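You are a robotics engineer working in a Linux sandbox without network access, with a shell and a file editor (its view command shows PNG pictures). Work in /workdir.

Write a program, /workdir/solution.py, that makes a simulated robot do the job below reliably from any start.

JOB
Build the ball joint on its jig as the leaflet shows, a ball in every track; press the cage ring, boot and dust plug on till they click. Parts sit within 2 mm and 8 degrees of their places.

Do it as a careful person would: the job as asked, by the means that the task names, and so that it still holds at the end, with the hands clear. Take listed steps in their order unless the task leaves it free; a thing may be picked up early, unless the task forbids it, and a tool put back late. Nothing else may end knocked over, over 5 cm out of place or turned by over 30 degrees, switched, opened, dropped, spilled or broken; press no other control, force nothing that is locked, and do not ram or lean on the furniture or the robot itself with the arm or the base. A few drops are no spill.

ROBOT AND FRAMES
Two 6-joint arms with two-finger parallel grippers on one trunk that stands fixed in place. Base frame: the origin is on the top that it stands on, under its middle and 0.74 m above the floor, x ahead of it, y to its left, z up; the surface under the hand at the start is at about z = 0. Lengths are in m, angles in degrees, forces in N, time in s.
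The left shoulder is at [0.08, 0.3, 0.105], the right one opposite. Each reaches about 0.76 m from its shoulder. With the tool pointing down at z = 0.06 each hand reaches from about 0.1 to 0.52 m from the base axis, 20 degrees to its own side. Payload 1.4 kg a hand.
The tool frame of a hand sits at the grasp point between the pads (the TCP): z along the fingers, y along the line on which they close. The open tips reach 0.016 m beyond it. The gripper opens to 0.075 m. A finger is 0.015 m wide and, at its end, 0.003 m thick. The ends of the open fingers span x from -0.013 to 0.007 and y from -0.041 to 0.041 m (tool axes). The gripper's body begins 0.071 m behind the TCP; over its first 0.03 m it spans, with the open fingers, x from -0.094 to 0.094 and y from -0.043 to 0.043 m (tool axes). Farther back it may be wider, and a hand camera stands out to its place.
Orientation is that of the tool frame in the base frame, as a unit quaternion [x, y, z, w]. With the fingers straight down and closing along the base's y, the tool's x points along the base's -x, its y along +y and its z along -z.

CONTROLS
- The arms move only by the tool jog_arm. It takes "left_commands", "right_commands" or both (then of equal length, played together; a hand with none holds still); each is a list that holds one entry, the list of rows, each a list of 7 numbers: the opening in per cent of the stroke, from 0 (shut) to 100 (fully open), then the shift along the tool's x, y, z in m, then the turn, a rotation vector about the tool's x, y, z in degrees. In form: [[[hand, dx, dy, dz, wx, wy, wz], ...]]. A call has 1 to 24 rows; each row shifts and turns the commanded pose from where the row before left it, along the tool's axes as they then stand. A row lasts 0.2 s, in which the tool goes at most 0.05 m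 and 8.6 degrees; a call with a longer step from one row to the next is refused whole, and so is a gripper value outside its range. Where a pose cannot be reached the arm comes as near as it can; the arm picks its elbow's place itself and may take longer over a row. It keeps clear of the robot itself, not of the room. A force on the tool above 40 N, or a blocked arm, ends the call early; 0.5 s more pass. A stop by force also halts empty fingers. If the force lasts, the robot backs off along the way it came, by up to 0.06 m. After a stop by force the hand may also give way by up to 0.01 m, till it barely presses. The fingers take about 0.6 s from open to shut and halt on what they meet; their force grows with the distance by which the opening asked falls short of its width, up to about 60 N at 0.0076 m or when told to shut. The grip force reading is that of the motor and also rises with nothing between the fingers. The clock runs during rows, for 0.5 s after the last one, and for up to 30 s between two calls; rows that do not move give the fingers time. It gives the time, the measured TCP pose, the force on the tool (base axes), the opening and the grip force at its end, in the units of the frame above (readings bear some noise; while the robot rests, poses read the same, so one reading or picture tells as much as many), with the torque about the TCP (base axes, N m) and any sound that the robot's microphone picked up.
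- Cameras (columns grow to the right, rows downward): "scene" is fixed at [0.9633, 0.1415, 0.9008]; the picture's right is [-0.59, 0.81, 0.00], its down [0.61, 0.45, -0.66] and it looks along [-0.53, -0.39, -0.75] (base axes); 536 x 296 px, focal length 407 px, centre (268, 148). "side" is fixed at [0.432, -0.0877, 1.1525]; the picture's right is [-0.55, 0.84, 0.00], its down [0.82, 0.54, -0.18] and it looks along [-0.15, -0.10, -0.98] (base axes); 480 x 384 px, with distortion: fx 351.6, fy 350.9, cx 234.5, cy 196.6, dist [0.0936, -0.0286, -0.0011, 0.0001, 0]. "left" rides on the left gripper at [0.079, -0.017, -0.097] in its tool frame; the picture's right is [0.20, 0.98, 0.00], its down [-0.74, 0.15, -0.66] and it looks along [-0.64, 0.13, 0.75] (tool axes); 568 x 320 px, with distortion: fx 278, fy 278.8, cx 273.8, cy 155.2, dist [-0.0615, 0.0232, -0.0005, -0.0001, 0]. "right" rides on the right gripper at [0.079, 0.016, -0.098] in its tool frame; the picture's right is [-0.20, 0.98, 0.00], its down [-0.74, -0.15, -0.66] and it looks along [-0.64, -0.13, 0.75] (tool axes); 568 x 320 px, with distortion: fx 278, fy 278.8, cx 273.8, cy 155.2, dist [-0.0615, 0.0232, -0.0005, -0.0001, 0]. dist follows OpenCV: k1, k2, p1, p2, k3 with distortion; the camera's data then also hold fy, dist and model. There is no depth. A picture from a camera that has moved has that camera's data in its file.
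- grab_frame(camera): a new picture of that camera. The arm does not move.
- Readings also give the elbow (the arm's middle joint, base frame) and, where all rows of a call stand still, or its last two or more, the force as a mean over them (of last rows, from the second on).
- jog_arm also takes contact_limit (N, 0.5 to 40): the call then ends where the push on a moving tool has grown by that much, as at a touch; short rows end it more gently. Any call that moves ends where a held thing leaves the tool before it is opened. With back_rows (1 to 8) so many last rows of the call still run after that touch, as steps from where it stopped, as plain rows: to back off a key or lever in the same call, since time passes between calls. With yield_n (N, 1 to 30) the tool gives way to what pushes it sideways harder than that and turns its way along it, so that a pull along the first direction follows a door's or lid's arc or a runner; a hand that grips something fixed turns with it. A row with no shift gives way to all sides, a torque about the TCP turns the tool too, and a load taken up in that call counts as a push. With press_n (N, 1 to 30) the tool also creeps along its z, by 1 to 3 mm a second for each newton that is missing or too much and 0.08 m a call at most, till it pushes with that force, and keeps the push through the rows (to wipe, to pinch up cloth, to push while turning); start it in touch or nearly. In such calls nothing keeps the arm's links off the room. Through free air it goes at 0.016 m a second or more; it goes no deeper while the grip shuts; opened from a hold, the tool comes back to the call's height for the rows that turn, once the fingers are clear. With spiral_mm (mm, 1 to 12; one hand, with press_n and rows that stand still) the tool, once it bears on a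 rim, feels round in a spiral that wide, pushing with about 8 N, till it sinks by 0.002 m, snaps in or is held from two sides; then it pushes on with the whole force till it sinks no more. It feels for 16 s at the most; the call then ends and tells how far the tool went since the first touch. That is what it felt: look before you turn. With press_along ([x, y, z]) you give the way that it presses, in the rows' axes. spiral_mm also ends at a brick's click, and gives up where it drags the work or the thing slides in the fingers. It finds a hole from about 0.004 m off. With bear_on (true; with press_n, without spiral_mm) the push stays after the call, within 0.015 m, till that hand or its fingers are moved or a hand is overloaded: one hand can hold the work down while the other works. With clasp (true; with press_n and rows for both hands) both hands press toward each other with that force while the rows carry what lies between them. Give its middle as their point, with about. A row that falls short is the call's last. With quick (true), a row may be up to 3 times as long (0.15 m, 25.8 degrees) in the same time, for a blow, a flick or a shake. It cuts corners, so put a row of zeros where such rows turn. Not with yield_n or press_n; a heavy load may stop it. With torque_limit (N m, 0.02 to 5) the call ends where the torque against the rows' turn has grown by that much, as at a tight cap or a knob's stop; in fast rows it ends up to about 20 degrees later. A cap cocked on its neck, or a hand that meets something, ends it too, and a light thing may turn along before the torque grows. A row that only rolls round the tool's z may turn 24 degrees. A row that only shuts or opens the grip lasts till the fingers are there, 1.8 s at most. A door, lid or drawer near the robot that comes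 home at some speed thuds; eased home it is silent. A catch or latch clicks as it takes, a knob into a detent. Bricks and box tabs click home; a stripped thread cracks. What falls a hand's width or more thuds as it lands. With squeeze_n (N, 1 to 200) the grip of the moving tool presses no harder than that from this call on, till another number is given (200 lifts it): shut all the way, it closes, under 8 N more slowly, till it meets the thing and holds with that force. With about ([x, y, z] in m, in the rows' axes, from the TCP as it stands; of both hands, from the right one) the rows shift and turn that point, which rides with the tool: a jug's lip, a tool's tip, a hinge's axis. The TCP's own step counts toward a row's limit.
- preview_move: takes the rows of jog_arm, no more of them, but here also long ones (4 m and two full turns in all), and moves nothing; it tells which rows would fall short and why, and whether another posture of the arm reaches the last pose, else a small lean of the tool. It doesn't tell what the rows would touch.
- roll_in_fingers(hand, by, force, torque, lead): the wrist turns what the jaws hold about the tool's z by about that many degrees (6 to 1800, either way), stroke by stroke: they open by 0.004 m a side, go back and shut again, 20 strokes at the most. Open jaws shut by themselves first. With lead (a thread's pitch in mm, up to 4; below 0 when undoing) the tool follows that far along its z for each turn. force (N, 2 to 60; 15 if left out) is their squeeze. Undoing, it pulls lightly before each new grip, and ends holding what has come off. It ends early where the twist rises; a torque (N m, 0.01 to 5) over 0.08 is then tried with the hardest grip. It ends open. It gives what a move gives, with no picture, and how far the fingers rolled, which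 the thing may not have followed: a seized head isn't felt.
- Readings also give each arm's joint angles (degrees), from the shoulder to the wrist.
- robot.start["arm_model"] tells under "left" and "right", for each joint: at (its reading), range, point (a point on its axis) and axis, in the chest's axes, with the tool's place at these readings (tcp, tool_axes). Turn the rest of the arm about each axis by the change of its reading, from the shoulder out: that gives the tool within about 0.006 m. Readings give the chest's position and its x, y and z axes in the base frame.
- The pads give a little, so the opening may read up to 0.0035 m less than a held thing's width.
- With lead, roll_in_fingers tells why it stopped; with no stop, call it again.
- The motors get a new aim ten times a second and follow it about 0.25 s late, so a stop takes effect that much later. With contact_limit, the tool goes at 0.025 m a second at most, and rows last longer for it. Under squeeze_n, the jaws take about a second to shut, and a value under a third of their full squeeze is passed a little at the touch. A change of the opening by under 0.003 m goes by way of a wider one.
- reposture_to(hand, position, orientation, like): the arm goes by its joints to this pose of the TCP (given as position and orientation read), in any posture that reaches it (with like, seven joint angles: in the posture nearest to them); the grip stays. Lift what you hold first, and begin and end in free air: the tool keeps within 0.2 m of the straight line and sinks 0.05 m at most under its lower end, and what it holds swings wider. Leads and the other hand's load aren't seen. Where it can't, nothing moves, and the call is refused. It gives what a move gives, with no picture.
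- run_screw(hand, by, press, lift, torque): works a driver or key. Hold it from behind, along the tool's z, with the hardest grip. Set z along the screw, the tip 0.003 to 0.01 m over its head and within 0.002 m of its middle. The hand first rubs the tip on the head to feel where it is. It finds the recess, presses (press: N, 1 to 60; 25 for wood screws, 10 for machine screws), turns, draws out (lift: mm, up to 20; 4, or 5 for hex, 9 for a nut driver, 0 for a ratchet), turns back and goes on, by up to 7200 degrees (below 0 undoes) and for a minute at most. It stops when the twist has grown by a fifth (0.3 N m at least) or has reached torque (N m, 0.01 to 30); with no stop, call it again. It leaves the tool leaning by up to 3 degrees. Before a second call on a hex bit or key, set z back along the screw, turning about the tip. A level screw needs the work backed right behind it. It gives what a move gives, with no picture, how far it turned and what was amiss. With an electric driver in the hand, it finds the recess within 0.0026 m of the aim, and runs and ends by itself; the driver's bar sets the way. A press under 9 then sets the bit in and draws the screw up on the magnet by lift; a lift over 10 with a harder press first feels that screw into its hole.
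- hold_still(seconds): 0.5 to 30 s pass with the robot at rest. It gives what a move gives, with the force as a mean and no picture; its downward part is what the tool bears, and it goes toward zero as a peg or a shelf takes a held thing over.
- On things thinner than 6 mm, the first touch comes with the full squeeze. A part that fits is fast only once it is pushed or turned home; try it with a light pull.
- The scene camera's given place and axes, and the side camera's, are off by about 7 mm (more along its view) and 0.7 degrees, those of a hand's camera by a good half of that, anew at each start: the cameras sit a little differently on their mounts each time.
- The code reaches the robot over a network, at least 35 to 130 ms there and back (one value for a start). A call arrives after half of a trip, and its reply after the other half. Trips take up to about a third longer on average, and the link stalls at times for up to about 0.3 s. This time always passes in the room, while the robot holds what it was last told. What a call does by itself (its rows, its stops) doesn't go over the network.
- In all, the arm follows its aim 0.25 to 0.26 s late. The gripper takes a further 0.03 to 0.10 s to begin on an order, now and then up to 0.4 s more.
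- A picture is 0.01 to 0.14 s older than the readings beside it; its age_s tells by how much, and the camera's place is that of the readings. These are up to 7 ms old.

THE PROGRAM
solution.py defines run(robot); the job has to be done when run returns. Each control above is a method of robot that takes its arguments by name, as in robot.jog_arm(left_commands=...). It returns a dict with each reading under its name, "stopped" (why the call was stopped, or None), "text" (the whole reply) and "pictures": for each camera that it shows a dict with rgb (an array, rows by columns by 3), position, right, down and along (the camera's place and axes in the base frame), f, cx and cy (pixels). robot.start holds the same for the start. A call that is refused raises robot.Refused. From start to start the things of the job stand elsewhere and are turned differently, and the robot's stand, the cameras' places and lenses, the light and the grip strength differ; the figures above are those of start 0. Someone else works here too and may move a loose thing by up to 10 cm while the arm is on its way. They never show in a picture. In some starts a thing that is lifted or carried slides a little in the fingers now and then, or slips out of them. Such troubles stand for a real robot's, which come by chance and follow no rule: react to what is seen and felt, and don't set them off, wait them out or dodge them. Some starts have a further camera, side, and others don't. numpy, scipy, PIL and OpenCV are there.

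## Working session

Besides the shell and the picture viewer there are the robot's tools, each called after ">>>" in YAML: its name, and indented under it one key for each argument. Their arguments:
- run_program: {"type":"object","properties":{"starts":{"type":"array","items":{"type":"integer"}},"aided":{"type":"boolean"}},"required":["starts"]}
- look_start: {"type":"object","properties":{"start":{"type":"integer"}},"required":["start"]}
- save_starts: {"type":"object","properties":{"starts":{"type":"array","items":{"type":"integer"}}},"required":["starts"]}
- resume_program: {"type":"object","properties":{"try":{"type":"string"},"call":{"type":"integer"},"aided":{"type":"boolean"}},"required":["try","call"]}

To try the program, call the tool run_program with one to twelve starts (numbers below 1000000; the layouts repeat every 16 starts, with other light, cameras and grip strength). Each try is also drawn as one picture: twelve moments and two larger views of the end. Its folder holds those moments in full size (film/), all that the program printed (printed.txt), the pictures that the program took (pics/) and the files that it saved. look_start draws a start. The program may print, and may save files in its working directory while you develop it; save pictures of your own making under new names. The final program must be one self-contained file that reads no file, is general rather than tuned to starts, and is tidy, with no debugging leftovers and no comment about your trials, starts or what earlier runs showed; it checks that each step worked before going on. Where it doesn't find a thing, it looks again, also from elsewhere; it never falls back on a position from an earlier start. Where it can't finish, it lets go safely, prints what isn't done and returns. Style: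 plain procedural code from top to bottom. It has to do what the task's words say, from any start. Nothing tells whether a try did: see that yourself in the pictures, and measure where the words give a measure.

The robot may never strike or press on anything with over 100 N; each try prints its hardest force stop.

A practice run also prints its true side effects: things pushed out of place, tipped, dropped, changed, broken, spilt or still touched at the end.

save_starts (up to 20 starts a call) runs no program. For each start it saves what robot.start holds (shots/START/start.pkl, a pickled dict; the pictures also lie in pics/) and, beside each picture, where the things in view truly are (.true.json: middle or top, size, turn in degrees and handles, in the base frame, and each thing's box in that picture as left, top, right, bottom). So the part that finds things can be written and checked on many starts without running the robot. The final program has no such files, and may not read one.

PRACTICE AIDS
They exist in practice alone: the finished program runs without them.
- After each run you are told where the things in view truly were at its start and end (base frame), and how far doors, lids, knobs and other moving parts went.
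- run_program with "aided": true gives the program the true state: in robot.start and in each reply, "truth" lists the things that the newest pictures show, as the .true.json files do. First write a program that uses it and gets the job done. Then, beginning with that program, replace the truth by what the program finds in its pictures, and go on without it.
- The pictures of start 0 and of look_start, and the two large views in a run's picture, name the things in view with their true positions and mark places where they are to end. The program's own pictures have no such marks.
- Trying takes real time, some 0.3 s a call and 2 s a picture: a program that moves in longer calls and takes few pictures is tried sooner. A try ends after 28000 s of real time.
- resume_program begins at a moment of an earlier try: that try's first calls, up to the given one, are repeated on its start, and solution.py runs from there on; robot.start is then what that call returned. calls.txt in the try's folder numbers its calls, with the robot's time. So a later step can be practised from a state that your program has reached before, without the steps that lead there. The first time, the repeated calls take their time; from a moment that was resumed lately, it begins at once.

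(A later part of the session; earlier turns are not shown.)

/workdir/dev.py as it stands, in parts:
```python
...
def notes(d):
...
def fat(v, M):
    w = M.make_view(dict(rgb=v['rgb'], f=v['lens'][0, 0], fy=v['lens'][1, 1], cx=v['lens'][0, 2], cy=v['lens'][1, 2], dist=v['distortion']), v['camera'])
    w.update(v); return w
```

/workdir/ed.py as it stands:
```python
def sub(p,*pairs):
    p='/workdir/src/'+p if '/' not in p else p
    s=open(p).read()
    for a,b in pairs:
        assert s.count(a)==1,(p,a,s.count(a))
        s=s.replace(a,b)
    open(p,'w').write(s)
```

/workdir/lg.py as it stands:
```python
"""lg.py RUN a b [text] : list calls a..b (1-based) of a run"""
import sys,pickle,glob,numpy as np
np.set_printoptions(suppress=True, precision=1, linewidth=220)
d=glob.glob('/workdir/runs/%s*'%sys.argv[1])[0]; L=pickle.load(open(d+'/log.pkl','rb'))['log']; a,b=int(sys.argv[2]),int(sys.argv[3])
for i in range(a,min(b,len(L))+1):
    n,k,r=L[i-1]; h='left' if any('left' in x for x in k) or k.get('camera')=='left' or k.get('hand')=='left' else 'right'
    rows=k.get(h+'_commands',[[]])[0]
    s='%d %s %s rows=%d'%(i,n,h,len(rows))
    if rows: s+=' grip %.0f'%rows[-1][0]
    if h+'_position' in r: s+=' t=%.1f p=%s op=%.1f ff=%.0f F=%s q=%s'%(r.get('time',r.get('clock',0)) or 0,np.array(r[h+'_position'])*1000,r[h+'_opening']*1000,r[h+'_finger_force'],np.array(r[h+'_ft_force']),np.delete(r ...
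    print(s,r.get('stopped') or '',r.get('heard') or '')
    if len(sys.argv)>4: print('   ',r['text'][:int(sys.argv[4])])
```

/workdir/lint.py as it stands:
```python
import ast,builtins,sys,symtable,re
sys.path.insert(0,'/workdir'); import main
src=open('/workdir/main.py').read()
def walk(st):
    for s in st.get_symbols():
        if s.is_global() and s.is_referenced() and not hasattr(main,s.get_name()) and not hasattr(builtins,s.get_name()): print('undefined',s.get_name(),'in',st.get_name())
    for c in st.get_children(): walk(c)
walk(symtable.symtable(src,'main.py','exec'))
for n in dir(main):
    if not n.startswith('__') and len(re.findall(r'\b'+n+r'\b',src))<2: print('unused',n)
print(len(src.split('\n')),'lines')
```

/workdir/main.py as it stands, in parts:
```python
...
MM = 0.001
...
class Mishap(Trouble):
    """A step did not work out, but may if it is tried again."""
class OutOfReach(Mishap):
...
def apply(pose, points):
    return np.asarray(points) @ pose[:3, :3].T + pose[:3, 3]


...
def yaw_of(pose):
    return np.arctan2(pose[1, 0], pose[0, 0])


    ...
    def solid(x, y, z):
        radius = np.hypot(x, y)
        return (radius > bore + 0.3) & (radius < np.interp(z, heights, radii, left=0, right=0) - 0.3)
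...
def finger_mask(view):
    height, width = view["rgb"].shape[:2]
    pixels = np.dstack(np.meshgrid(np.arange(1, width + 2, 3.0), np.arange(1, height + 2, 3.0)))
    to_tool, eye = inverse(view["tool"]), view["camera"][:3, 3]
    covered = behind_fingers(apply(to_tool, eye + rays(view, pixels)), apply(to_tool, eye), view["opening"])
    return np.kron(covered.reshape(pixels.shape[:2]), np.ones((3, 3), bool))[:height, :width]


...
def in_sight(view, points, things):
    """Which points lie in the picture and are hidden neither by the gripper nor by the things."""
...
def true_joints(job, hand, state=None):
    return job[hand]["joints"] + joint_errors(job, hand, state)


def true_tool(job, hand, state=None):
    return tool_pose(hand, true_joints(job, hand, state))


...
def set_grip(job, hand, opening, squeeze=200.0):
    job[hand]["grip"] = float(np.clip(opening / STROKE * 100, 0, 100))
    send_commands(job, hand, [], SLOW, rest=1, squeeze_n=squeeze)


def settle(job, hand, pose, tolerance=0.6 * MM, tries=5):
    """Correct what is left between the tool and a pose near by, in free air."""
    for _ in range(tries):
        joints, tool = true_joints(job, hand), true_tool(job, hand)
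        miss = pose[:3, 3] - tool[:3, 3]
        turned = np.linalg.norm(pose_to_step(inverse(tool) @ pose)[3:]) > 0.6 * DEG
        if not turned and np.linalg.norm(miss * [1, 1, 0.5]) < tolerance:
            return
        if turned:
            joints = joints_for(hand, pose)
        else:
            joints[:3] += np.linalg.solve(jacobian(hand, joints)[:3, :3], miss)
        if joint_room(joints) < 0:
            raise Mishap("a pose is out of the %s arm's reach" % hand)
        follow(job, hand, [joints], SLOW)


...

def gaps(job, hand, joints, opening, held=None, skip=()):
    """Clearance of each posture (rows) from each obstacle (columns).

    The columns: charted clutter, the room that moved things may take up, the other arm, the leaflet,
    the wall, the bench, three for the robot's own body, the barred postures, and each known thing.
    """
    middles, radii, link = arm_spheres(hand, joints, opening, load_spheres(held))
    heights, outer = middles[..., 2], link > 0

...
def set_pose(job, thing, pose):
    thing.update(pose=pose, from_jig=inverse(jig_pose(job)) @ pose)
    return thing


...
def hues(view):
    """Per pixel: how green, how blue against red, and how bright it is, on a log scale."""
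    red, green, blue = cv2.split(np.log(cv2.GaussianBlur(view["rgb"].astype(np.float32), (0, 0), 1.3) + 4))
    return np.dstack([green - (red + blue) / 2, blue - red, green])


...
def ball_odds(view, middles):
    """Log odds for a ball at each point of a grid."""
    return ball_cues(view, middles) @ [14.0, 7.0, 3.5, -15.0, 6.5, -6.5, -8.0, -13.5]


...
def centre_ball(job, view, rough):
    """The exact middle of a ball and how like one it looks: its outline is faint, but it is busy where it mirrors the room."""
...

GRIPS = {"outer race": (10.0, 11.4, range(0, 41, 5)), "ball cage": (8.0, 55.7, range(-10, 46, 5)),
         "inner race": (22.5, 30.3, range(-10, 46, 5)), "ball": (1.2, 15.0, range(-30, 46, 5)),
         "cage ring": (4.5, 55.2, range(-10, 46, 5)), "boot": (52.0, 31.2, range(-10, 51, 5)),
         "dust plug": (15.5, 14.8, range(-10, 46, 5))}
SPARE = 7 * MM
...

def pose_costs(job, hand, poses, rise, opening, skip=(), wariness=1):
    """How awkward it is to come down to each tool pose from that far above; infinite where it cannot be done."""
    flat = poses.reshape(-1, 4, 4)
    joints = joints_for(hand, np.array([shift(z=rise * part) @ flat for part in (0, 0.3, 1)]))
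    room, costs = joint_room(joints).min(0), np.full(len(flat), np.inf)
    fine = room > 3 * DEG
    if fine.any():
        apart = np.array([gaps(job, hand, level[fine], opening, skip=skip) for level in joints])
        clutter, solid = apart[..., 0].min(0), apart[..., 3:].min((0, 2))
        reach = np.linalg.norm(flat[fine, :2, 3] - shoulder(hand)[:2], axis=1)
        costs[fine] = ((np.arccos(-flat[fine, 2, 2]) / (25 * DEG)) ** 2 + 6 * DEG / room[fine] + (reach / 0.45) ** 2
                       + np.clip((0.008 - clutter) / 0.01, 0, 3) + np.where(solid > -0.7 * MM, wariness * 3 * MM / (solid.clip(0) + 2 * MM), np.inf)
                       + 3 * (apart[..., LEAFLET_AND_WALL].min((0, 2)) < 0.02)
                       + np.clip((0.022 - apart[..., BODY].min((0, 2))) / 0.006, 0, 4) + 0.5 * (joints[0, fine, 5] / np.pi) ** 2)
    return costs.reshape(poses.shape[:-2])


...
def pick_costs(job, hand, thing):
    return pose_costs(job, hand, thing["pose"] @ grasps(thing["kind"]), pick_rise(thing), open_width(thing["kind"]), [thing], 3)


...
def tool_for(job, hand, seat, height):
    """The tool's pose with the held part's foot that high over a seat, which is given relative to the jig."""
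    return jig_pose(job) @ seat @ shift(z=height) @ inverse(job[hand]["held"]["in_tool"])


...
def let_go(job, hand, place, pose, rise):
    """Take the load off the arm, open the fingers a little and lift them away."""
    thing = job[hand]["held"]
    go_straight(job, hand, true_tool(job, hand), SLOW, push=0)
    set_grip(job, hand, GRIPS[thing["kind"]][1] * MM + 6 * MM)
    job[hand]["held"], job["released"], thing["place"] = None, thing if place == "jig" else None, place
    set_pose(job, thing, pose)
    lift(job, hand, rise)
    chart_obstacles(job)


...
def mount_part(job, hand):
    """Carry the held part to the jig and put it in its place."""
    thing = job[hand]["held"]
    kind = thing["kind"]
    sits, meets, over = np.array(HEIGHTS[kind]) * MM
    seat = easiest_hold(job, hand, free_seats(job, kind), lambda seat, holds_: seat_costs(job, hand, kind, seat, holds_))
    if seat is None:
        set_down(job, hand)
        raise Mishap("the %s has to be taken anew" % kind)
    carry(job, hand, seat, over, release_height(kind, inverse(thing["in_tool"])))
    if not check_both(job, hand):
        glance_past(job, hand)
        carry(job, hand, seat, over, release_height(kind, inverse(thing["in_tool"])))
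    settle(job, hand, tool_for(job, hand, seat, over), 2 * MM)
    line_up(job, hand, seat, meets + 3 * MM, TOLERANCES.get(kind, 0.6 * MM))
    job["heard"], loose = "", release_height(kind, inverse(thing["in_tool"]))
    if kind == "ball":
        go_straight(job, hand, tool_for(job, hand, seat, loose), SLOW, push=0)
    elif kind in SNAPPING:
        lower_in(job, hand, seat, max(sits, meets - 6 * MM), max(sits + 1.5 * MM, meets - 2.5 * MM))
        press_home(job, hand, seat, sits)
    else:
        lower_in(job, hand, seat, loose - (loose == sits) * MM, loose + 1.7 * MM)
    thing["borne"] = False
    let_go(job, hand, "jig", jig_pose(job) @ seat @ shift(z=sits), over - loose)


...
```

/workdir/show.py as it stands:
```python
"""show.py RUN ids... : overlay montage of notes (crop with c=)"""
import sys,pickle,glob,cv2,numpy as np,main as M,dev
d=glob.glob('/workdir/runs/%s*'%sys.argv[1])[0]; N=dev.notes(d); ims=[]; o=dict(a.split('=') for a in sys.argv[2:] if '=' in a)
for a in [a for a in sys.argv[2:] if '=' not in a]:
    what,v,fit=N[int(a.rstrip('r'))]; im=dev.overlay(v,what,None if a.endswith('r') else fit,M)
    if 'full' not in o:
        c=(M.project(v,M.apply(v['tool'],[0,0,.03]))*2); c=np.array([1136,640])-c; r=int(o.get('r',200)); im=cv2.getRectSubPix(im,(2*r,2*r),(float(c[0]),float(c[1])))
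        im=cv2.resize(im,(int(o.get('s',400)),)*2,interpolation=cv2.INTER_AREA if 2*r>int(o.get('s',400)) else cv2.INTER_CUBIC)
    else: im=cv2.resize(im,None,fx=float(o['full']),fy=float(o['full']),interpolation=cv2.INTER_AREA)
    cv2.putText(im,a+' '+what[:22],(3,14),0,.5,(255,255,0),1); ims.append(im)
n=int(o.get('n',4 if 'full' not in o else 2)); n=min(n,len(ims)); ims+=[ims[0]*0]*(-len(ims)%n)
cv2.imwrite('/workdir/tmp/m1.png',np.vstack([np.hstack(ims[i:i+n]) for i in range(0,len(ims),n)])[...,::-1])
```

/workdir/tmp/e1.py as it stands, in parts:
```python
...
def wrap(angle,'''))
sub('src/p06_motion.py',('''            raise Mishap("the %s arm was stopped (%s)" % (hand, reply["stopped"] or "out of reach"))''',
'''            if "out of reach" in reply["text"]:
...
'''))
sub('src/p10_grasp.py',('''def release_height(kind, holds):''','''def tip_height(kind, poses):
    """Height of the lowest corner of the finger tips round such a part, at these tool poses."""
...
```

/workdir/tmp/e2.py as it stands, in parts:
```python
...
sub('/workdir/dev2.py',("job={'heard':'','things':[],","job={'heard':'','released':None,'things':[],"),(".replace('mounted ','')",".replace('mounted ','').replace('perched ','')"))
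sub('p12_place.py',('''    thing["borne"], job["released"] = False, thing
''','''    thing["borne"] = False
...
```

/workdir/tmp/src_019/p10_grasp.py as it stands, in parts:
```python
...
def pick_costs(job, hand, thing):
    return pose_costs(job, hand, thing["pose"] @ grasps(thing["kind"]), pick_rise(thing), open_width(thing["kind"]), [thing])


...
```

```bash
cd /workdir && python3 lg.py 025_start120 392 440 260 | cut -c1-420; python3 show.py 025_start120 125 129 133 135r full=0.5 n=2; ls runs/025_start120/film
```

```text
392 jog_arm right rows=7 grip 0 t=434.1 p=[ 565.4 -231.8   67.8] op=13.7 ff=12 F=[-9.1 -1.1 -2.9] q=[ 8.2 51.4 43.3 66.9 93.8  8.6]  
    clock: 434.1
left_position: [0.2312, 0.286, 0.1627]
left_orientation: [-0.183, 0.972, 0.027, 0.143]
left_ft_force: [1.0, -0.6, 0.2]
left_torque: [0.01, 0.01, -0.05]
left_opening: 0.0034
left_finger_force: 0.1
left_joint angles: [5.5, -26.1, 0.0, 115.1, 76.1, 9
393 preview_move right rows=24 grip 0  
    every row is in reach
394 jog_arm right rows=1 grip 0 t=435.1 p=[ 564.7 -231.5   73. ] op=13.7 ff=12 F=[-9.5 -2.  -3.1] q=[ 8.2 51.6 41.7 68.4 93.9  8.6]  
    clock: 435.1
left_position: [0.2312, 0.286, 0.1627]
left_orientation: [-0.183, 0.972, 0.027, 0.143]
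left_ft_force: [0.1, 0.6, -0.7]
left_torque: [-0.01, -0.01, -0.01]
left_opening: 0.0034
left_finger_force: 0.0
left_joint angles: [5.5, -26.1, 0.0, 115.1, 76.1,
395 jog_arm right rows=18 grip 0 t=439.4 p=[344.9   9.5  78.7] op=13.7 ff=12 F=[8.9 9.3 2. ] q=[47.5 36.2 66.5 68.7 91.1  2.6]  
    clock: 439.4
left_position: [0.2312, 0.286, 0.1627]
left_orientation: [-0.183, 0.972, 0.027, 0.143]
left_ft_force: [-0.1, 0.5, 1.0]
left_torque: [0.0, 0.02, -0.01]
left_opening: 0.0034
left_finger_force: 0.0
left_joint angles: [5.5, -26.1, 0.0, 115.1, 76.1, 97
396 grab_frame right rows=0  
    taken
397 jog_arm right rows=2 grip 0 t=440.6 p=[346.5   3.5  82.1] op=13.7 ff=12 F=[5.4 5.9 1.1] q=[46.9 35.1 67.4 68.7 91.3  2.4]  
    clock: 440.6
left_position: [0.2312, 0.286, 0.1627]
left_orientation: [-0.183, 0.972, 0.027, 0.143]
left_ft_force: [0.1, 0.3, 0.4]
left_torque: [-0.01, 0.01, -0.03]
left_opening: 0.0034
left_finger_force: 0.0
left_joint angles: [5.5, -26.1, 0.0, 115.1, 76.1, 9
398 jog_arm right rows=1 grip 0 t=441.5 p=[346.3   2.6  83.9] op=13.7 ff=12 F=[6.9 8.9 1.9] q=[46.9 34.7 67.7 68.7 91.3  2.4]  
    clock: 441.5
left_position: [0.2312, 0.286, 0.1627]
left_orientation: [-0.183, 0.972, 0.027, 0.143]
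left_ft_force: [0.8, 0.6, 0.3]
left_torque: [-0.04, 0.04, -0.03]
left_opening: 0.0034
left_finger_force: 0.0
left_joint angles: [5.5, -26.1, 0.0, 115.1, 76.1, 9
399 jog_arm right rows=1 grip 0 t=442.3 p=[345.7   1.9  85.4] op=13.7 ff=12 F=[5.7 5.6 1.2] q=[46.9 34.4 67.9 68.7 91.3  2.4]  
    clock: 442.3
left_position: [0.2312, 0.286, 0.1627]
left_orientation: [-0.183, 0.972, 0.027, 0.143]
left_ft_force: [0.5, 0.5, -0.9]
left_torque: [-0.01, -0.01, 0.01]
left_opening: 0.0034
left_finger_force: 0.0
left_joint angles: [5.5, -26.1, 0.0, 115.1, 76.1, 
400 jog_arm right rows=1 grip 0 t=443.1 p=[345.3   1.   86.3] op=13.7 ff=12 F=[4.7 5.5 0.7] q=[46.8 34.1 68.1 68.7 91.3  2.4]  
    clock: 443.1
left_position: [0.2312, 0.286, 0.1627]
left_orientation: [-0.183, 0.972, 0.027, 0.143]
left_ft_force: [-0.2, -1.1, 0.5]
left_torque: [0.0, 0.01, -0.01]
left_opening: 0.0034
left_finger_force: 0.0
left_joint angles: [5.5, -26.1, 0.0, 115.1, 76.1, 9
401 jog_arm right rows=1 grip 0 t=443.9 p=[343.6  -1.2  87.8] op=13.7 ff=11 F=[4.4 6.2 1.6] q=[46.8 33.4 68.9 68.6 91.3  2.3]  
    clock: 443.9
left_position: [0.2312, 0.286, 0.1627]
left_orientation: [-0.183, 0.972, 0.027, 0.143]
left_ft_force: [0.1, -0.4, 0.6]
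left_torque: [0.0, 0.02, -0.03]
left_opening: 0.0034
left_finger_force: 0.0
left_joint angles: [5.5, -26.1, 0.0, 115.1, 76.1, 97
402 jog_arm right rows=5 grip 0 t=445.7 p=[339.7  -1.2  76.6] op=13.7 ff=12 F=[ 0.4 -1.   4.8] q=[47.2 33.1 72.  66.2 91.4  2.5]  
    clock: 445.7
left_position: [0.2312, 0.286, 0.1627]
left_orientation: [-0.183, 0.972, 0.027, 0.143]
left_ft_force: [0.6, 0.7, 1.2]
left_torque: [-0.05, -0.02, -0.01]
left_opening: 0.0034
left_finger_force: 0.1
left_joint angles: [5.5, -26.1, 0.0, 115.1, 76.1, 
403 jog_arm right rows=2 grip 0 t=446.7 p=[339.9  -0.9  76.7] op=13.7 ff=12 F=[-3.7 -6.5  0.9] q=[47.2 33.4 71.3 66.7 91.6  2.7]  
    clock: 446.7
left_position: [0.2312, 0.286, 0.1627]
left_orientation: [-0.183, 0.972, 0.027, 0.143]
left_ft_force: [-0.6, 0.3, 0.4]
left_torque: [-0.04, 0.04, -0.01]
left_opening: 0.0034
left_finger_force: 0.0
left_joint angles: [5.5, -26.1, 0.0, 115.1, 76.1, 
404 jog_arm right rows=1 grip 0 t=447.5 p=[340.   -0.7  76.7] op=13.7 ff=11 F=[-1.3 -3.8  3.3] q=[47.3 34.  70.5 67.5 91.6  2.8]  
    clock: 447.5
left_position: [0.2312, 0.286, 0.1627]
left_orientation: [-0.183, 0.972, 0.027, 0.143]
left_ft_force: [0.2, 0.8, 0.1]
left_torque: [-0.03, 0.0, -0.03]
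left_opening: 0.0034
left_finger_force: 0.0
left_joint angles: [5.5, -26.1, 0.0, 115.1, 76.1, 97
405 jog_arm right rows=2 grip 0 t=448.5 p=[339.4  -0.8  76.8] op=13.7 ff=12 F=[5.3 3.3 7.8] q=[47.3 32.5 72.7 65.5 91.4  2.5]  
    clock: 448.5
left_position: [0.2312, 0.286, 0.1627]
left_orientation: [-0.183, 0.972, 0.027, 0.143]
left_ft_force: [0.0, 0.2, 0.1]
left_torque: [-0.02, 0.01, -0.03]
left_opening: 0.0034
left_finger_force: 0.1
left_joint angles: [5.5, -26.1, 0.0, 115.1, 76.1, 9
406 jog_arm right rows=2 grip 0 t=449.5 p=[339.7  -0.3  76.2] op=13.7 ff=12 F=[-6.2 -7.1  4.9] q=[47.3 33.5 71.4 66.6 91.4  2.3]  
    clock: 449.5
left_position: [0.2312, 0.2861, 0.1627]
left_orientation: [-0.183, 0.972, 0.027, 0.143]
left_ft_force: [-0.5, 0.3, 0.3]
left_torque: [-0.03, 0.05, 0.01]
left_opening: 0.0034
left_finger_force: 0.0
left_joint angles: [5.5, -26.1, 0.0, 115.1, 76.1, 
407 jog_arm right rows=1 grip 0 t=450.3 p=[341.6  -1.7  76. ] op=13.7 ff=12 F=[-8.3 -8.5  4.9] q=[47.  34.3 70.1 67.8 91.5  2.3]  
    clock: 450.3
left_position: [0.2312, 0.2861, 0.1627]
left_orientation: [-0.184, 0.972, 0.027, 0.143]
left_ft_force: [0.4, -0.9, 0.1]
left_torque: [-0.04, 0.0, 0.02]
left_opening: 0.0034
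left_finger_force: 0.1
left_joint angles: [5.5, -26.1, 0.0, 115.1, 76.1, 9
408 grab_frame right rows=0  
    taken
409 jog_arm right rows=3 grip 0 t=451.8 p=[341.6  -2.1  76.3] op=13.7 ff=13 F=[ 1.7  3.8 10.6] q=[46.9 33.  72.1 66.  91.2  2.4]  
    clock: 451.8
left_position: [0.2312, 0.2861, 0.1627]
left_orientation: [-0.183, 0.972, 0.027, 0.143]
left_ft_force: [-0.4, 0.2, -0.5]
left_torque: [0.02, 0.01, -0.02]
left_opening: 0.0034
left_finger_force: 0.1
left_joint angles: [5.5, -26.1, 0.0, 115.1, 76.1,
410 jog_arm right rows=2 grip 0 t=452.9 p=[339.8  -0.3  75.6] op=13.7 ff=12 F=[-4.7 -8.4  7.6] q=[47.2 33.9 70.9 67.  91.3  2.7]  
    clock: 452.9
left_position: [0.2312, 0.2861, 0.1627]
left_orientation: [-0.183, 0.972, 0.027, 0.143]
left_ft_force: [0.4, 0.1, 0.0]
left_torque: [-0.01, 0.01, 0.01]
left_opening: 0.0034
left_finger_force: 0.0
left_joint angles: [5.5, -26.1, 0.0, 115.1, 76.1, 9
411 jog_arm right rows=2 grip 0 t=453.9 p=[340.2  -0.8  75.4] op=13.7 ff=12 F=[ 1.4  1.9 15.9] q=[47.5 33.4 71.6 66.4 92.1  2.6]  
    clock: 453.9
left_position: [0.2312, 0.2861, 0.1627]
left_orientation: [-0.183, 0.972, 0.027, 0.143]
left_ft_force: [0.5, -0.1, -0.3]
left_torque: [0.01, 0.04, -0.02]
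left_opening: 0.0034
left_finger_force: 0.1
left_joint angles: [5.5, -26.1, 0.0, 115.1, 76.1,
412 jog_arm right rows=1 grip 0 t=454.8 p=[341.4  -1.7  75.4] op=13.7 ff=11 F=[-1.8 -0.1 16.4] q=[47.  33.2 72.1 66.  91.4  2.5]  
    clock: 454.8
left_position: [0.2312, 0.2861, 0.1627]
left_orientation: [-0.183, 0.972, 0.027, 0.143]
left_ft_force: [-0.2, 0.1, -0.1]
left_torque: [-0.01, 0.0, -0.02]
left_opening: 0.0034
left_finger_force: 0.0
left_joint angles: [5.5, -26.1, 0.0, 115.1, 76.1,
413 jog_arm right rows=2 grip 0 t=455.8 p=[341.8  -1.5  75.4] op=13.7 ff=12 F=[-6.5 -5.9 13.4] q=[46.9 33.7 71.3 66.6 91.3  2.5]  
    clock: 455.8
left_position: [0.2312, 0.2861, 0.1627]
left_orientation: [-0.183, 0.972, 0.027, 0.143]
left_ft_force: [0.3, -0.5, -0.2]
left_torque: [-0.03, 0.0, 0.01]
left_opening: 0.0034
left_finger_force: 0.0
left_joint angles: [5.5, -26.1, 0.0, 115.1, 76.1, 
414 jog_arm right rows=2 grip 0 t=456.8 p=[339.7  -0.1  75.1] op=13.7 ff=12 F=[ 0.5 -0.1 19.7] q=[47.2 33.1 72.3 65.7 91.2  2.4]  
    clock: 456.8
left_position: [0.2312, 0.2861, 0.1627]
left_orientation: [-0.183, 0.972, 0.027, 0.143]
left_ft_force: [0.1, 0.0, 0.3]
left_torque: [-0.04, -0.01, -0.02]
left_opening: 0.0034
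left_finger_force: 0.0
left_joint angles: [5.5, -26.1, 0.0, 115.1, 76.1,
415 grab_frame right rows=0  
    taken
416 jog_arm right rows=2 grip 0 t=458.1 p=[339.9  -0.1  74.7] op=13.7 ff=12 F=[-0.8 -0.9 20.7] q=[47.5 32.9 72.6 65.4 92.   2.9]  
    clock: 458.1
left_position: [0.2312, 0.2861, 0.1627]
left_orientation: [-0.183, 0.972, 0.027, 0.143]
left_ft_force: [0.0, -0.3, -0.5]
left_torque: [-0.02, 0.02, -0.01]
left_opening: 0.0034
left_finger_force: 0.0
left_joint angles: [5.5, -26.1, 0.0, 115.1, 76.1
417 jog_arm right rows=1 grip 0 t=458.9 p=[340.3   0.3  75.1] op=13.7 ff=12 F=[-5.9 -7.6 18.4] q=[47.6 33.5 71.7 66.1 92.5  3. ]  
    clock: 458.9
left_position: [0.2313, 0.2861, 0.1627]
left_orientation: [-0.184, 0.972, 0.027, 0.143]
left_ft_force: [0.9, -0.3, -0.7]
left_torque: [0.0, 0.02, -0.02]
left_opening: 0.0034
left_finger_force: 0.0
left_joint angles: [5.5, -26.1, 0.0, 115.1, 76.1, 
418 jog_arm right rows=2 grip 0 t=460.0 p=[341.6  -1.5  74.7] op=13.7 ff=12 F=[ 0.   2.4 24.8] q=[47.  33.2 72.1 65.8 91.3  2.4]  
    clock: 460.0
left_position: [0.2312, 0.286, 0.1627]
left_orientation: [-0.183, 0.972, 0.027, 0.143]
left_ft_force: [0.3, -0.2, -0.2]
left_torque: [-0.03, 0.03, -0.01]
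left_opening: 0.0034
left_finger_force: 0.2
left_joint angles: [5.5, -26.1, 0.0, 115.1, 76.1,
419 jog_arm right rows=2 grip 0 t=461.0 p=[340.    0.2  74.7] op=13.7 ff=12 F=[-5.9 -7.6 19.9] q=[47.3 34.  70.9 66.9 91.3  2.3]  
    clock: 461.0
left_position: [0.2312, 0.2861, 0.1627]
left_orientation: [-0.183, 0.972, 0.027, 0.143]
left_ft_force: [0.8, -0.1, -0.3]
left_torque: [0.0, 0.05, -0.03]
left_opening: 0.0034
left_finger_force: 0.0
left_joint angles: [5.5, -26.1, 0.0, 115.1, 76.1, 
420 jog_arm right rows=2 grip 0 t=462.1 p=[340.1  -0.1  74.5] op=13.7 ff=12 F=[ 0.8 -0.2 26.7] q=[47.2 33.4 71.9 65.9 91.3  2.5]  
    clock: 462.1
left_position: [0.2312, 0.2861, 0.1627]
left_orientation: [-0.184, 0.972, 0.027, 0.143]
left_ft_force: [-0.4, -0.3, -0.2]
left_torque: [-0.01, 0.03, -0.03]
left_opening: 0.0034
left_finger_force: 0.1
left_joint angles: [5.5, -26.1, 0.0, 115.1, 76.
421 jog_arm right rows=2 grip 0 t=463.1 p=[339.8   0.5  74.5] op=13.7 ff=12 F=[-8.2 -9.4 20.5] q=[47.3 34.4 70.4 67.3 91.3  2.5]  
    clock: 463.1
left_position: [0.2313, 0.2861, 0.1627]
left_orientation: [-0.184, 0.972, 0.027, 0.143]
left_ft_force: [-0.3, -0.2, 0.6]
left_torque: [0.01, -0.01, 0.0]
left_opening: 0.0034
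left_finger_force: 0.1
left_joint angles: [5.5, -26.1, 0.0, 115.1, 76.1, 
422 grab_frame right rows=0  
    taken
423 jog_arm right rows=3 grip 0 t=464.6 p=[339.6   0.3  74.6] op=13.7 ff=12 F=[-1.8 -3.1 23.4] q=[47.3 32.8 72.8 65.1 91.3  2.5]  
    clock: 464.6
left_position: [0.2313, 0.2861, 0.1627]
left_orientation: [-0.183, 0.972, 0.027, 0.143]
left_ft_force: [0.5, -0.8, 0.3]
left_torque: [0.01, -0.01, -0.03]
left_opening: 0.0034
left_finger_force: 0.1
left_joint angles: [5.5, -26.1, 0.0, 115.1, 76.1,
424 jog_arm right rows=2 grip 0 t=465.6 p=[340.1   0.5  73.7] op=13.7 ff=12 F=[-8.6 -8.6 23.5] q=[47.3 34.1 71.  66.7 91.3  2.5]  
    clock: 465.6
left_position: [0.2313, 0.2861, 0.1627]
left_orientation: [-0.183, 0.972, 0.027, 0.143]
left_ft_force: [-0.5, 0.5, -0.5]
left_torque: [0.0, 0.03, -0.01]
left_opening: 0.0034
left_finger_force: 0.1
left_joint angles: [5.5, -26.1, 0.0, 115.1, 76.1, 
425 jog_arm right rows=2 grip 0 t=466.7 p=[339.8   0.4  74.3] op=13.7 ff=12 F=[-1.1 -0.9 27.1] q=[47.3 32.3 73.6 64.4 91.4  2.7]  
    clock: 466.7
left_position: [0.2313, 0.2861, 0.1627]
left_orientation: [-0.183, 0.972, 0.027, 0.143]
left_ft_force: [0.1, 0.5, -0.5]
left_torque: [-0.01, 0.0, -0.03]
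left_opening: 0.0034
left_finger_force: 0.0
left_joint angles: [5.5, -26.1, 0.0, 115.1, 76.1, 
426 jog_arm right rows=2 grip 0 t=467.7 p=[339.8   0.3  71.2] op=13.7 ff=12 F=[-6.8 -7.7 25.3] q=[47.3 33.1 73.2 64.7 91.4  2.8]  
    clock: 467.7
left_position: [0.2313, 0.2861, 0.1627]
left_orientation: [-0.184, 0.972, 0.027, 0.143]
left_ft_force: [1.2, 0.7, 0.5]
left_torque: [-0.02, 0.01, 0.02]
left_opening: 0.0034
left_finger_force: 0.0
left_joint angles: [5.5, -26.1, 0.0, 115.1, 76.1, 9
427 jog_arm right rows=1 grip 0 t=468.5 p=[339.8   0.3  70.4] op=13.7 ff=11 F=[-8.2 -8.2 24.9] q=[47.3 33.8 72.2 65.7 91.4  2.8]  
    clock: 468.5
left_position: [0.2313, 0.2861, 0.1627]
left_orientation: [-0.184, 0.972, 0.027, 0.143]
left_ft_force: [0.4, 0.0, 0.2]
left_torque: [0.0, 0.03, -0.02]
left_opening: 0.0034
left_finger_force: 0.0
left_joint angles: [5.5, -26.1, 0.0, 115.1, 76.1, 97
428 jog_arm right rows=1 grip 0 t=469.3 p=[339.1   0.2  70.1] op=13.7 ff=11 F=[-2.  -2.8 29.3] q=[47.3 33.8 72.3 65.6 91.4  2.6]  
    clock: 469.3
left_position: [0.2313, 0.2861, 0.1627]
left_orientation: [-0.184, 0.972, 0.027, 0.143]
left_ft_force: [0.8, 0.4, 0.3]
left_torque: [0.01, 0.0, -0.05]
left_opening: 0.0034
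left_finger_force: 0.0
left_joint angles: [5.5, -26.1, 0.0, 115.1, 76.1, 97
429 grab_frame right rows=0  
    taken
430 jog_arm right rows=3 grip 0 t=470.9 p=[338.4  -1.1  68. ] op=13.7 ff=11 F=[-0.9 -2.3 35.2] q=[47.3 33.4 73.3 64.9 91.4  2.6]  
    clock: 470.9
left_position: [0.2313, 0.2861, 0.1627]
left_orientation: [-0.184, 0.972, 0.027, 0.143]
left_ft_force: [0.0, 0.6, -0.2]
left_torque: [0.01, 0.03, 0.0]
left_opening: 0.0034
left_finger_force: 0.0
left_joint angles: [5.5, -26.1, 0.0, 115.1, 76.1, 97
431 jog_arm right rows=2 grip 0 t=471.9 p=[338.6  -0.6  70.1] op=13.7 ff=12 F=[-2.  -3.2 29.9] q=[47.3 33.  73.5 64.7 91.4  2.6]  
    clock: 471.9
left_position: [0.2313, 0.2861, 0.1627]
left_orientation: [-0.184, 0.972, 0.027, 0.143]
left_ft_force: [1.1, 0.0, 0.0]
left_torque: [-0.01, 0.02, -0.04]
left_opening: 0.0034
left_finger_force: 0.0
left_joint angles: [5.5, -26.1, 0.0, 115.1, 76.1, 
432 jog_arm right rows=1 grip 28 t=472.8 p=[340.7   5.9  64.1] op=20.9 ff=0 F=[ 1.1 -0.2  1.9] q=[47.6 33.8 73.5 63.1 90.9  2.6] stopped in row 1 (right hand): the force on the tool passed its limit at 40 N (the readings are from after the stop); the commanded pose is now the measured one 
    clock: 472.8
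left_position: [0.2312, 0.286, 0.1627]
left_orientation: [-0.183, 0.972, 0.027, 0.143]
left_ft_force: [1.3, -0.2, -0.3]
left_mean force: [0.08, -0.04, 0.22]
left_torque: [0.03, -0.03, 0.0]
left_opening: 0.0034
left_finger_force: 0.0
left_joint ang
433 jog_arm right rows=3 grip 28 t=474.0 p=[341.    6.4  64. ] op=20.9 ff=0 F=[1.3 1.2 2.2] q=[47.6 33.8 73.5 63.  90.9  2.6]  
    clock: 474.0
left_position: [0.2312, 0.286, 0.1627]
left_orientation: [-0.183, 0.972, 0.027, 0.143]
left_ft_force: [0.2, -0.1, -0.7]
left_mean force: [-0.02, -0.04, 0.23]
left_torque: [0.01, 0.02, -0.01]
left_opening: 0.0034
left_finger_force: 0.0
left_joint a
434 jog_arm right rows=5 grip 28 t=475.6 p=[345.7  11.8  87.2] op=20.9 ff=0 F=[-3.6 -2.3 -2.2] q=[47.6 34.2 67.8 67.1 90.9  2.6]  
    clock: 475.6
left_position: [0.2313, 0.286, 0.1627]
left_orientation: [-0.183, 0.972, 0.027, 0.143]
left_ft_force: [0.3, -0.4, -0.7]
left_torque: [-0.03, 0.05, -0.02]
left_opening: 0.0034
left_finger_force: 0.1
left_joint angles: [5.5, -26.1, 0.0, 115.1, 76.1,
435 preview_move right rows=24 grip 28  
    every row is in reach
436 jog_arm right rows=1 grip 28 t=476.6 p=[345.    4.9  85.2] op=20.9 ff=0 F=[2.4 2.5 3.5] q=[47.2 34.2 68.2 67.9 91.4  2.6]  
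    clock: 476.6
left_position: [0.2313, 0.286, 0.1627]
left_orientation: [-0.183, 0.972, 0.027, 0.143]
left_ft_force: [-0.2, 0.3, -0.3]
left_torque: [0.0, 0.0, 0.02]
left_opening: 0.0034
left_finger_force: 0.0
left_joint angles: [5.5, -26.1, 0.0, 115.1, 76.1, 97.
437 grab_frame right rows=0  
    taken
438 jog_arm right rows=3 grip 28 t=478.0 p=[344.9   4.8  84.9] op=20.9 ff=0 F=[0.7 1.7 1.8] q=[47.2 34.2 68.3 67.9 91.4  2.6]  
    clock: 478.0
left_position: [0.2313, 0.286, 0.1627]
left_orientation: [-0.183, 0.972, 0.027, 0.143]
left_ft_force: [0.4, -0.2, -0.2]
left_mean force: [0.15, 0.17, 0.06]
left_torque: [-0.03, -0.01, 0.02]
left_opening: 0.0034
left_finger_force: 0.2
left_joint an
439 jog_arm right rows=1 grip 28 t=478.8 p=[345.    3.5  84. ] op=20.9 ff=0 F=[-1.8 -1.5 -0.5] q=[47.  34.2 68.4 68.1 91.3  2.6]  
    clock: 478.8
left_position: [0.2313, 0.286, 0.1627]
left_orientation: [-0.183, 0.972, 0.027, 0.143]
left_ft_force: [0.5, -0.3, -0.1]
left_torque: [-0.01, -0.01, 0.03]
left_opening: 0.0034
left_finger_force: 0.1
left_joint angles: [5.5, -26.1, 0.0, 115.1, 76.1,
440 preview_move right rows=24 grip 28  
    every row is in reach
00_0s.png
01_46s.png
02_80s.png
03_115s.png
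04_164s.png
05_228s.png
06_284s.png
07_389s.png
08_533s.png
09_663s.png
10_774s.png
11_868s.png
```

View /workdir/tmp/m1.png

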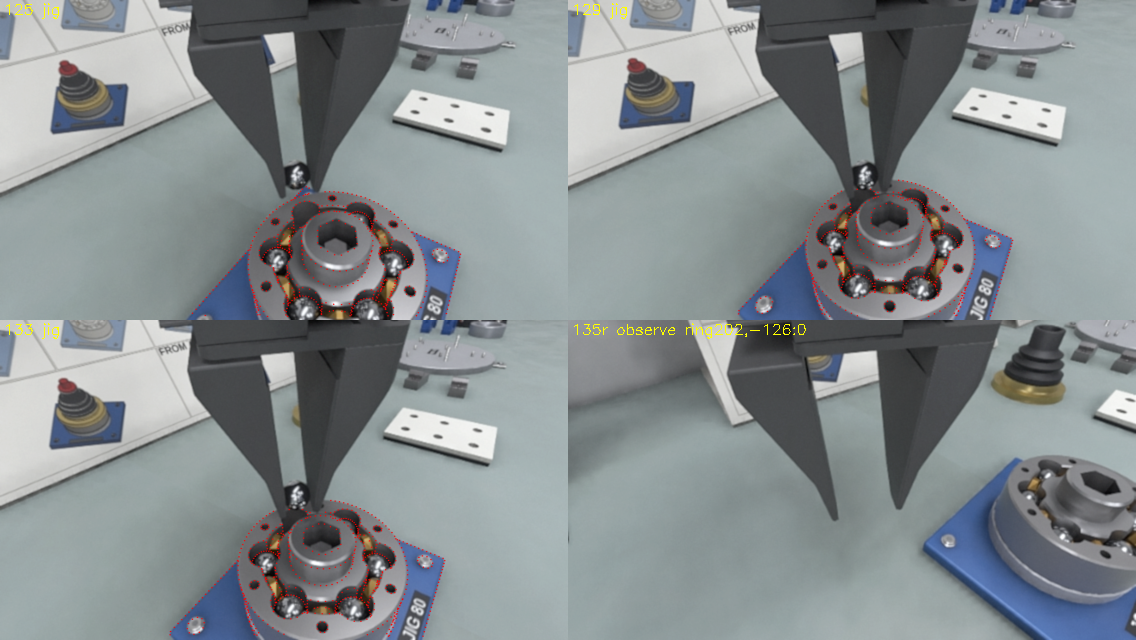

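```bash
cd /workdir && sed -i 's/^\(.*\)print(.    .,.*text.*$/\1pass/' lg.py; cat lg.py; cat > /tmp/e.py <<'E'
from ed import sub
sub('p06_motion.py',('''    """Correct what is left between the tool and a pose near by, in free air."""
    for _ in range(tries):
        joints, tool = true_joints(job, hand), true_tool(job, hand)
        miss = pose[:3, 3] - tool[:3, 3]
''','''    """Correct what is left between the tool and a pose near by, in free air."""
    bias, too_high = job[hand]["bias"], []
    for _ in range(tries):
        joints, tool = true_joints(job, hand), true_tool(job, hand)
        miss = pose[:3, 3] - tool[:3, 3]
        too_high.append(-miss[2])
        if len(too_high) > 2 and too_high[-1] > max(4 * MM, 0.75 * too_high[-3]):
            job[hand]["bias"] = bias
            raise Mishap("the %s hand has come down on something" % hand)
'''))
sub('p12_place.py',('''    set_grip(job, hand, GRIPS[thing["kind"]][1] * MM + 6 * MM)
    job[hand]["held"], job["released"], thing["place"] = None, thing if place == "jig" else None, place
    set_pose(job, thing, pose)
''','''    job[hand]["held"], job["released"], thing["place"] = None, thing if place == "jig" else None, place
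    set_pose(job, thing, pose)
    set_grip(job, hand, GRIPS[thing["kind"]][1] * MM + 6 * MM)
'''),('tool_for(job, hand, seat, over), 2 * MM)','tool_for(job, hand, seat, over), 2 * MM, 8)'))
sub('p10_grasp.py',('apart[..., 3:].min((0, 2))','apart[..., 3:].min(0)'),
('''np.where(solid > -0.7 * MM, wariness * 3 * MM / (solid.clip(0) + 2 * MM), np.inf)''','''np.where(solid > -0.7 * MM, 4 * np.exp(-solid.clip(0) / (5 * MM)), np.inf).sum(1)'''),
('skip=(), wariness=1)','skip=())'),('[thing], 3)','[thing])'),
('''"ball cage": (8.0, 55.7, range(-10, 46, 5))''','''"ball cage": (8.0, 55.7, range(-35, 46, 5))'''),
('''"inner race": (22.5, 30.3, range(-10, 46, 5)), "ball": (1.2, 15.0, range(-30, 46, 5))''','''"inner race": (22.5, 30.3, range(-45, 46, 5)), "ball": (1.2, 15.0, range(-35, 46, 5))'''),
('''"cage ring": (4.5, 55.2, range(-10, 46, 5)), "boot": (52.0, 31.2, range(-10, 51, 5))''','''"cage ring": (4.5, 55.2, range(-35, 46, 5)), "boot": (52.0, 31.2, range(-45, 51, 5))'''),
('''"dust plug": (15.5, 14.8, range(-10, 46, 5))''','''"dust plug": (15.5, 14.8, range(-45, 46, 5))'''))
E
PYTHONPATH=. python3 /tmp/e.py && ./build.sh && python3 lint.py
cat > t_label.py <<'E'
import dev,main as M,numpy as np,glob,pickle
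from main import *
rows=[]
for d in sorted(glob.glob('runs/02[2345]_start*')):
    for w,v,f in dev.notes(d):
        if not (w.startswith('observe') or w.startswith('ball ')) or any(t['kind']=='outer race' and t['place']=='jig' for t in v['things']): continue
        J=v['jig']; eye=v['camera'][:3,3]
        x,y=np.meshgrid(np.arange(-58,-42,1.),np.arange(-36,37,1.)); g=apply(J,np.dstack([x,y,x*0+17.5])*MM)
        v=dev.fat(v,M); v['fingers']=finger_mask(v)
        if not in_sight(v,g[::12,8],[{'kind':'jig','pose':J}]).all() or np.linalg.norm(g[36,8]-eye)>.5: continue
        v['hues']=hues(v)-np.float32(v['bench']); o=ball_odds(v,g); k=np.unravel_index(o.argmax(),o.shape)
        job={'things':v['things'],'state':np.r_[np.zeros(48),J[0,3],J[1,3],yaw_of(J)]}
        mid,like=centre_ball(job,v,g[k])
        rows.append((d[5:],w[:7],np.linalg.norm(g[k]-eye),o.max(),like,x[k],y[k]))
pickle.dump(rows,open('tmp/label.pkl','wb'))
import itertools
for d,r in itertools.groupby(rows,key=lambda r:r[0]):
    print(d,' '.join('%s%.2f:%.1f/%.2f'%('*' if a[1].startswith('ball') else '',a[2],a[3],a[4]) for a in list(r)[:9]))
E
python3 t_label.py
```

```text
"""lg.py RUN a b [text] : list calls a..b (1-based) of a run"""
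import sys,pickle,glob,numpy as np
np.set_printoptions(suppress=True, precision=1, linewidth=220)
d=glob.glob('/workdir/runs/%s*'%sys.argv[1])[0]; L=pickle.load(open(d+'/log.pkl','rb'))['log']; a,b=int(sys.argv[2]),int(sys.argv[3])
for i in range(a,min(b,len(L))+1):
    n,k,r=L[i-1]; h='left' if any('left' in x for x in k) or k.get('camera')=='left' or k.get('hand')=='left' else 'right'
    rows=k.get(h+'_commands',[[]])[0]
    s='%d %s %s rows=%d'%(i,n,h,len(rows))
    if rows: s+=' grip %.0f'%rows[-1][0]
    if h+'_position' in r: s+=' t=%.1f p=%s op=%.1f ff=%.0f F=%s q=%s'%(r.get('time',r.get('clock',0)) or 0,np.array(r[h+'_position'])*1000,r[h+'_opening']*1000,r[h+'_finger_force'],np.array(r[h+'_ft_force']),np.delete(r[h+'_joint angles'],2))
    print(s,r.get('stopped') or '',r.get('heard') or '')
    if len(sys.argv)>4: print('   ',r['text'][:int(sys.argv[4])])
undefined x in top
undefined y in top
undefined rim in top
2356 linesTraceback (most recent call last):
  File "/workdir/t_label.py", line 5, in <module>
    for w,v,f in dev.notes(d):
                 ~~~~~~~~~^^^
  File "/workdir/dev.py", line 20, in notes
    f = open(d + '/notes.pkl', 'rb'); out = []
FileNotFoundError: [Errno 2] No such file or directory: 'runs/023_start101/notes.pkl'
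```

```bash
cd /workdir && sed -i "s#glob.glob('runs/02\[2345\]_start\*')#[p[:-10] for p in glob.glob('runs/02[2345]_start*/notes.pkl')]#" t_label.py && python3 t_label.py
```

```text
022_start16 0.28:-1.9/0.84 0.33:-7.8/0.30 0.32:-1.0/0.79 0.38:-6.5/0.70 0.24:-8.8/0.54
022_start18 0.27:1.4/0.91 0.35:-0.1/0.85 0.34:5.5/1.21 0.26:3.0/0.87 0.21:3.5/0.98 0.20:5.9/1.33 *0.18:3.0/1.06
022_start24 0.26:-4.7/0.74 0.34:-0.7/0.71 0.28:-1.9/0.79 0.37:-7.0/0.67 0.37:-4.6/0.28 0.23:-7.8/0.45
022_start47 0.27:-5.4/0.81 0.30:-0.9/0.95 0.33:-5.9/0.73 0.37:-6.8/0.27 0.47:-1.8/0.85 *0.18:-2.6/0.93
023_start102 0.25:2.3/0.73 0.29:3.4/0.97 0.31:2.6/0.73 0.28:2.7/0.90 0.32:1.5/0.74 *0.18:2.9/0.94
023_start103 0.30:-2.8/0.94 0.29:-4.3/0.76 0.28:-8.4/0.79 0.34:-2.9/0.69 0.35:-6.4/0.45 0.40:-0.4/0.65
023_start105 0.26:-5.3/0.78 0.29:-2.7/0.85 0.32:-7.6/0.29 0.28:-0.6/0.97 0.32:-6.7/0.36
023_start106 0.25:-1.9/0.78 0.26:-7.2/0.64 0.26:-1.3/0.88 0.27:-8.6/0.53 0.42:0.1/0.85 0.37:-5.1/0.29 0.26:-0.8/0.84 0.29:-3.1/0.80 0.30:0.3/0.72
023_start107 0.26:-2.0/0.62 0.30:-2.6/0.76 0.27:-7.1/0.45 0.26:-6.0/0.75 0.43:-6.0/0.18
023_start108 0.26:-6.7/0.62 0.31:-2.5/0.65 0.30:-8.0/0.42 0.27:-1.4/0.77 0.41:-5.3/0.39
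023_start109 0.25:-5.4/0.67 0.31:-4.3/0.85 0.27:-2.6/0.87 0.30:-3.3/0.74 0.23:-8.7/0.39 0.25:0.3/0.96 0.32:-8.7/0.38 0.35:-7.0/0.67
023_start113 0.32:-3.2/0.79 0.26:-5.3/0.77 0.29:-2.7/0.79 0.27:-6.0/0.64 0.28:-2.1/0.58
023_start115 0.24:-4.2/0.71 0.25:-0.3/0.92 0.33:-3.7/0.67 0.21:-1.7/0.97 0.38:-2.6/0.82 0.27:-1.4/1.00 0.33:0.1/0.98 0.25:-5.4/0.78 0.28:-2.6/0.60
023_start116 0.28:-2.4/0.79 0.26:-2.1/0.99 0.30:-6.7/0.48 0.35:-4.6/0.42 0.25:-3.0/0.94 0.26:0.0/0.85 0.27:-8.4/0.44 0.34:-4.9/0.57 0.42:-5.9/0.17
024_start101 0.28:-4.9/0.70 0.26:-4.0/0.76 0.34:-3.0/0.54 0.28:-2.7/0.65 0.20:-1.1/0.67 0.35:-5.7/0.56
024_start107 0.26:-2.5/0.64 0.30:-1.8/0.81 0.27:-7.0/0.48 0.26:-5.9/0.74 0.44:-6.3/0.14
024_start110 0.28:-0.1/0.58 0.31:2.5/0.88 0.31:1.1/0.62 0.29:2.1/0.74 0.23:2.6/0.79 0.33:0.1/0.73 0.34:2.9/0.86 *0.17:1.0/0.71 0.17:1.0/0.71
025_start107 0.26:-2.1/0.62 0.30:-2.4/0.82 0.27:-6.9/0.50 0.26:-6.1/0.75 0.27:-6.1/0.70 0.24:-8.3/0.34
025_start110 0.28:1.2/0.63 0.31:1.0/0.83 0.27:2.2/0.66 0.29:-0.6/0.56 0.24:2.1/0.70 0.32:0.7/0.79 *0.17:-0.7/0.65 0.17:-0.7/0.65 0.22:1.8/0.99
025_start117 0.31:-3.5/0.64 0.25:-4.8/0.69 0.24:-9.4/0.48 0.29:-3.5/0.76 0.28:-1.4/0.98 0.35:-5.5/0.31 0.19:-4.1/0.64 0.29:-9.0/0.33 0.37:-4.9/0.52
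025_start118 0.24:2.5/0.74 0.29:1.8/0.95 0.31:1.6/0.69 0.28:2.1/0.77 0.32:1.4/0.59 *0.17:2.8/0.88
025_start119 0.29:-3.0/0.93 0.27:-0.5/1.01 0.27:-8.5/0.78 0.22:-4.4/0.77 0.22:-3.6/0.74 0.29:-7.6/0.40 0.37:-7.1/0.40
025_start120 0.27:-4.0/0.78 0.34:-0.6/0.68 0.31:-2.1/0.59 0.37:-6.3/0.69 0.37:-5.0/0.35 0.23:-8.3/0.65 0.38:-4.1/0.26
025_start121 0.25:-4.5/0.80 0.28:-2.4/0.83 0.31:-8.0/0.28 0.30:-1.6/0.69 0.23:-6.3/0.72 0.35:-6.2/0.60
025_start122 0.27:-2.0/0.81 0.24:-6.9/0.55 0.28:-9.0/0.70 0.32:-2.6/0.83 0.35:-6.3/0.69 0.28:-5.7/0.52
```

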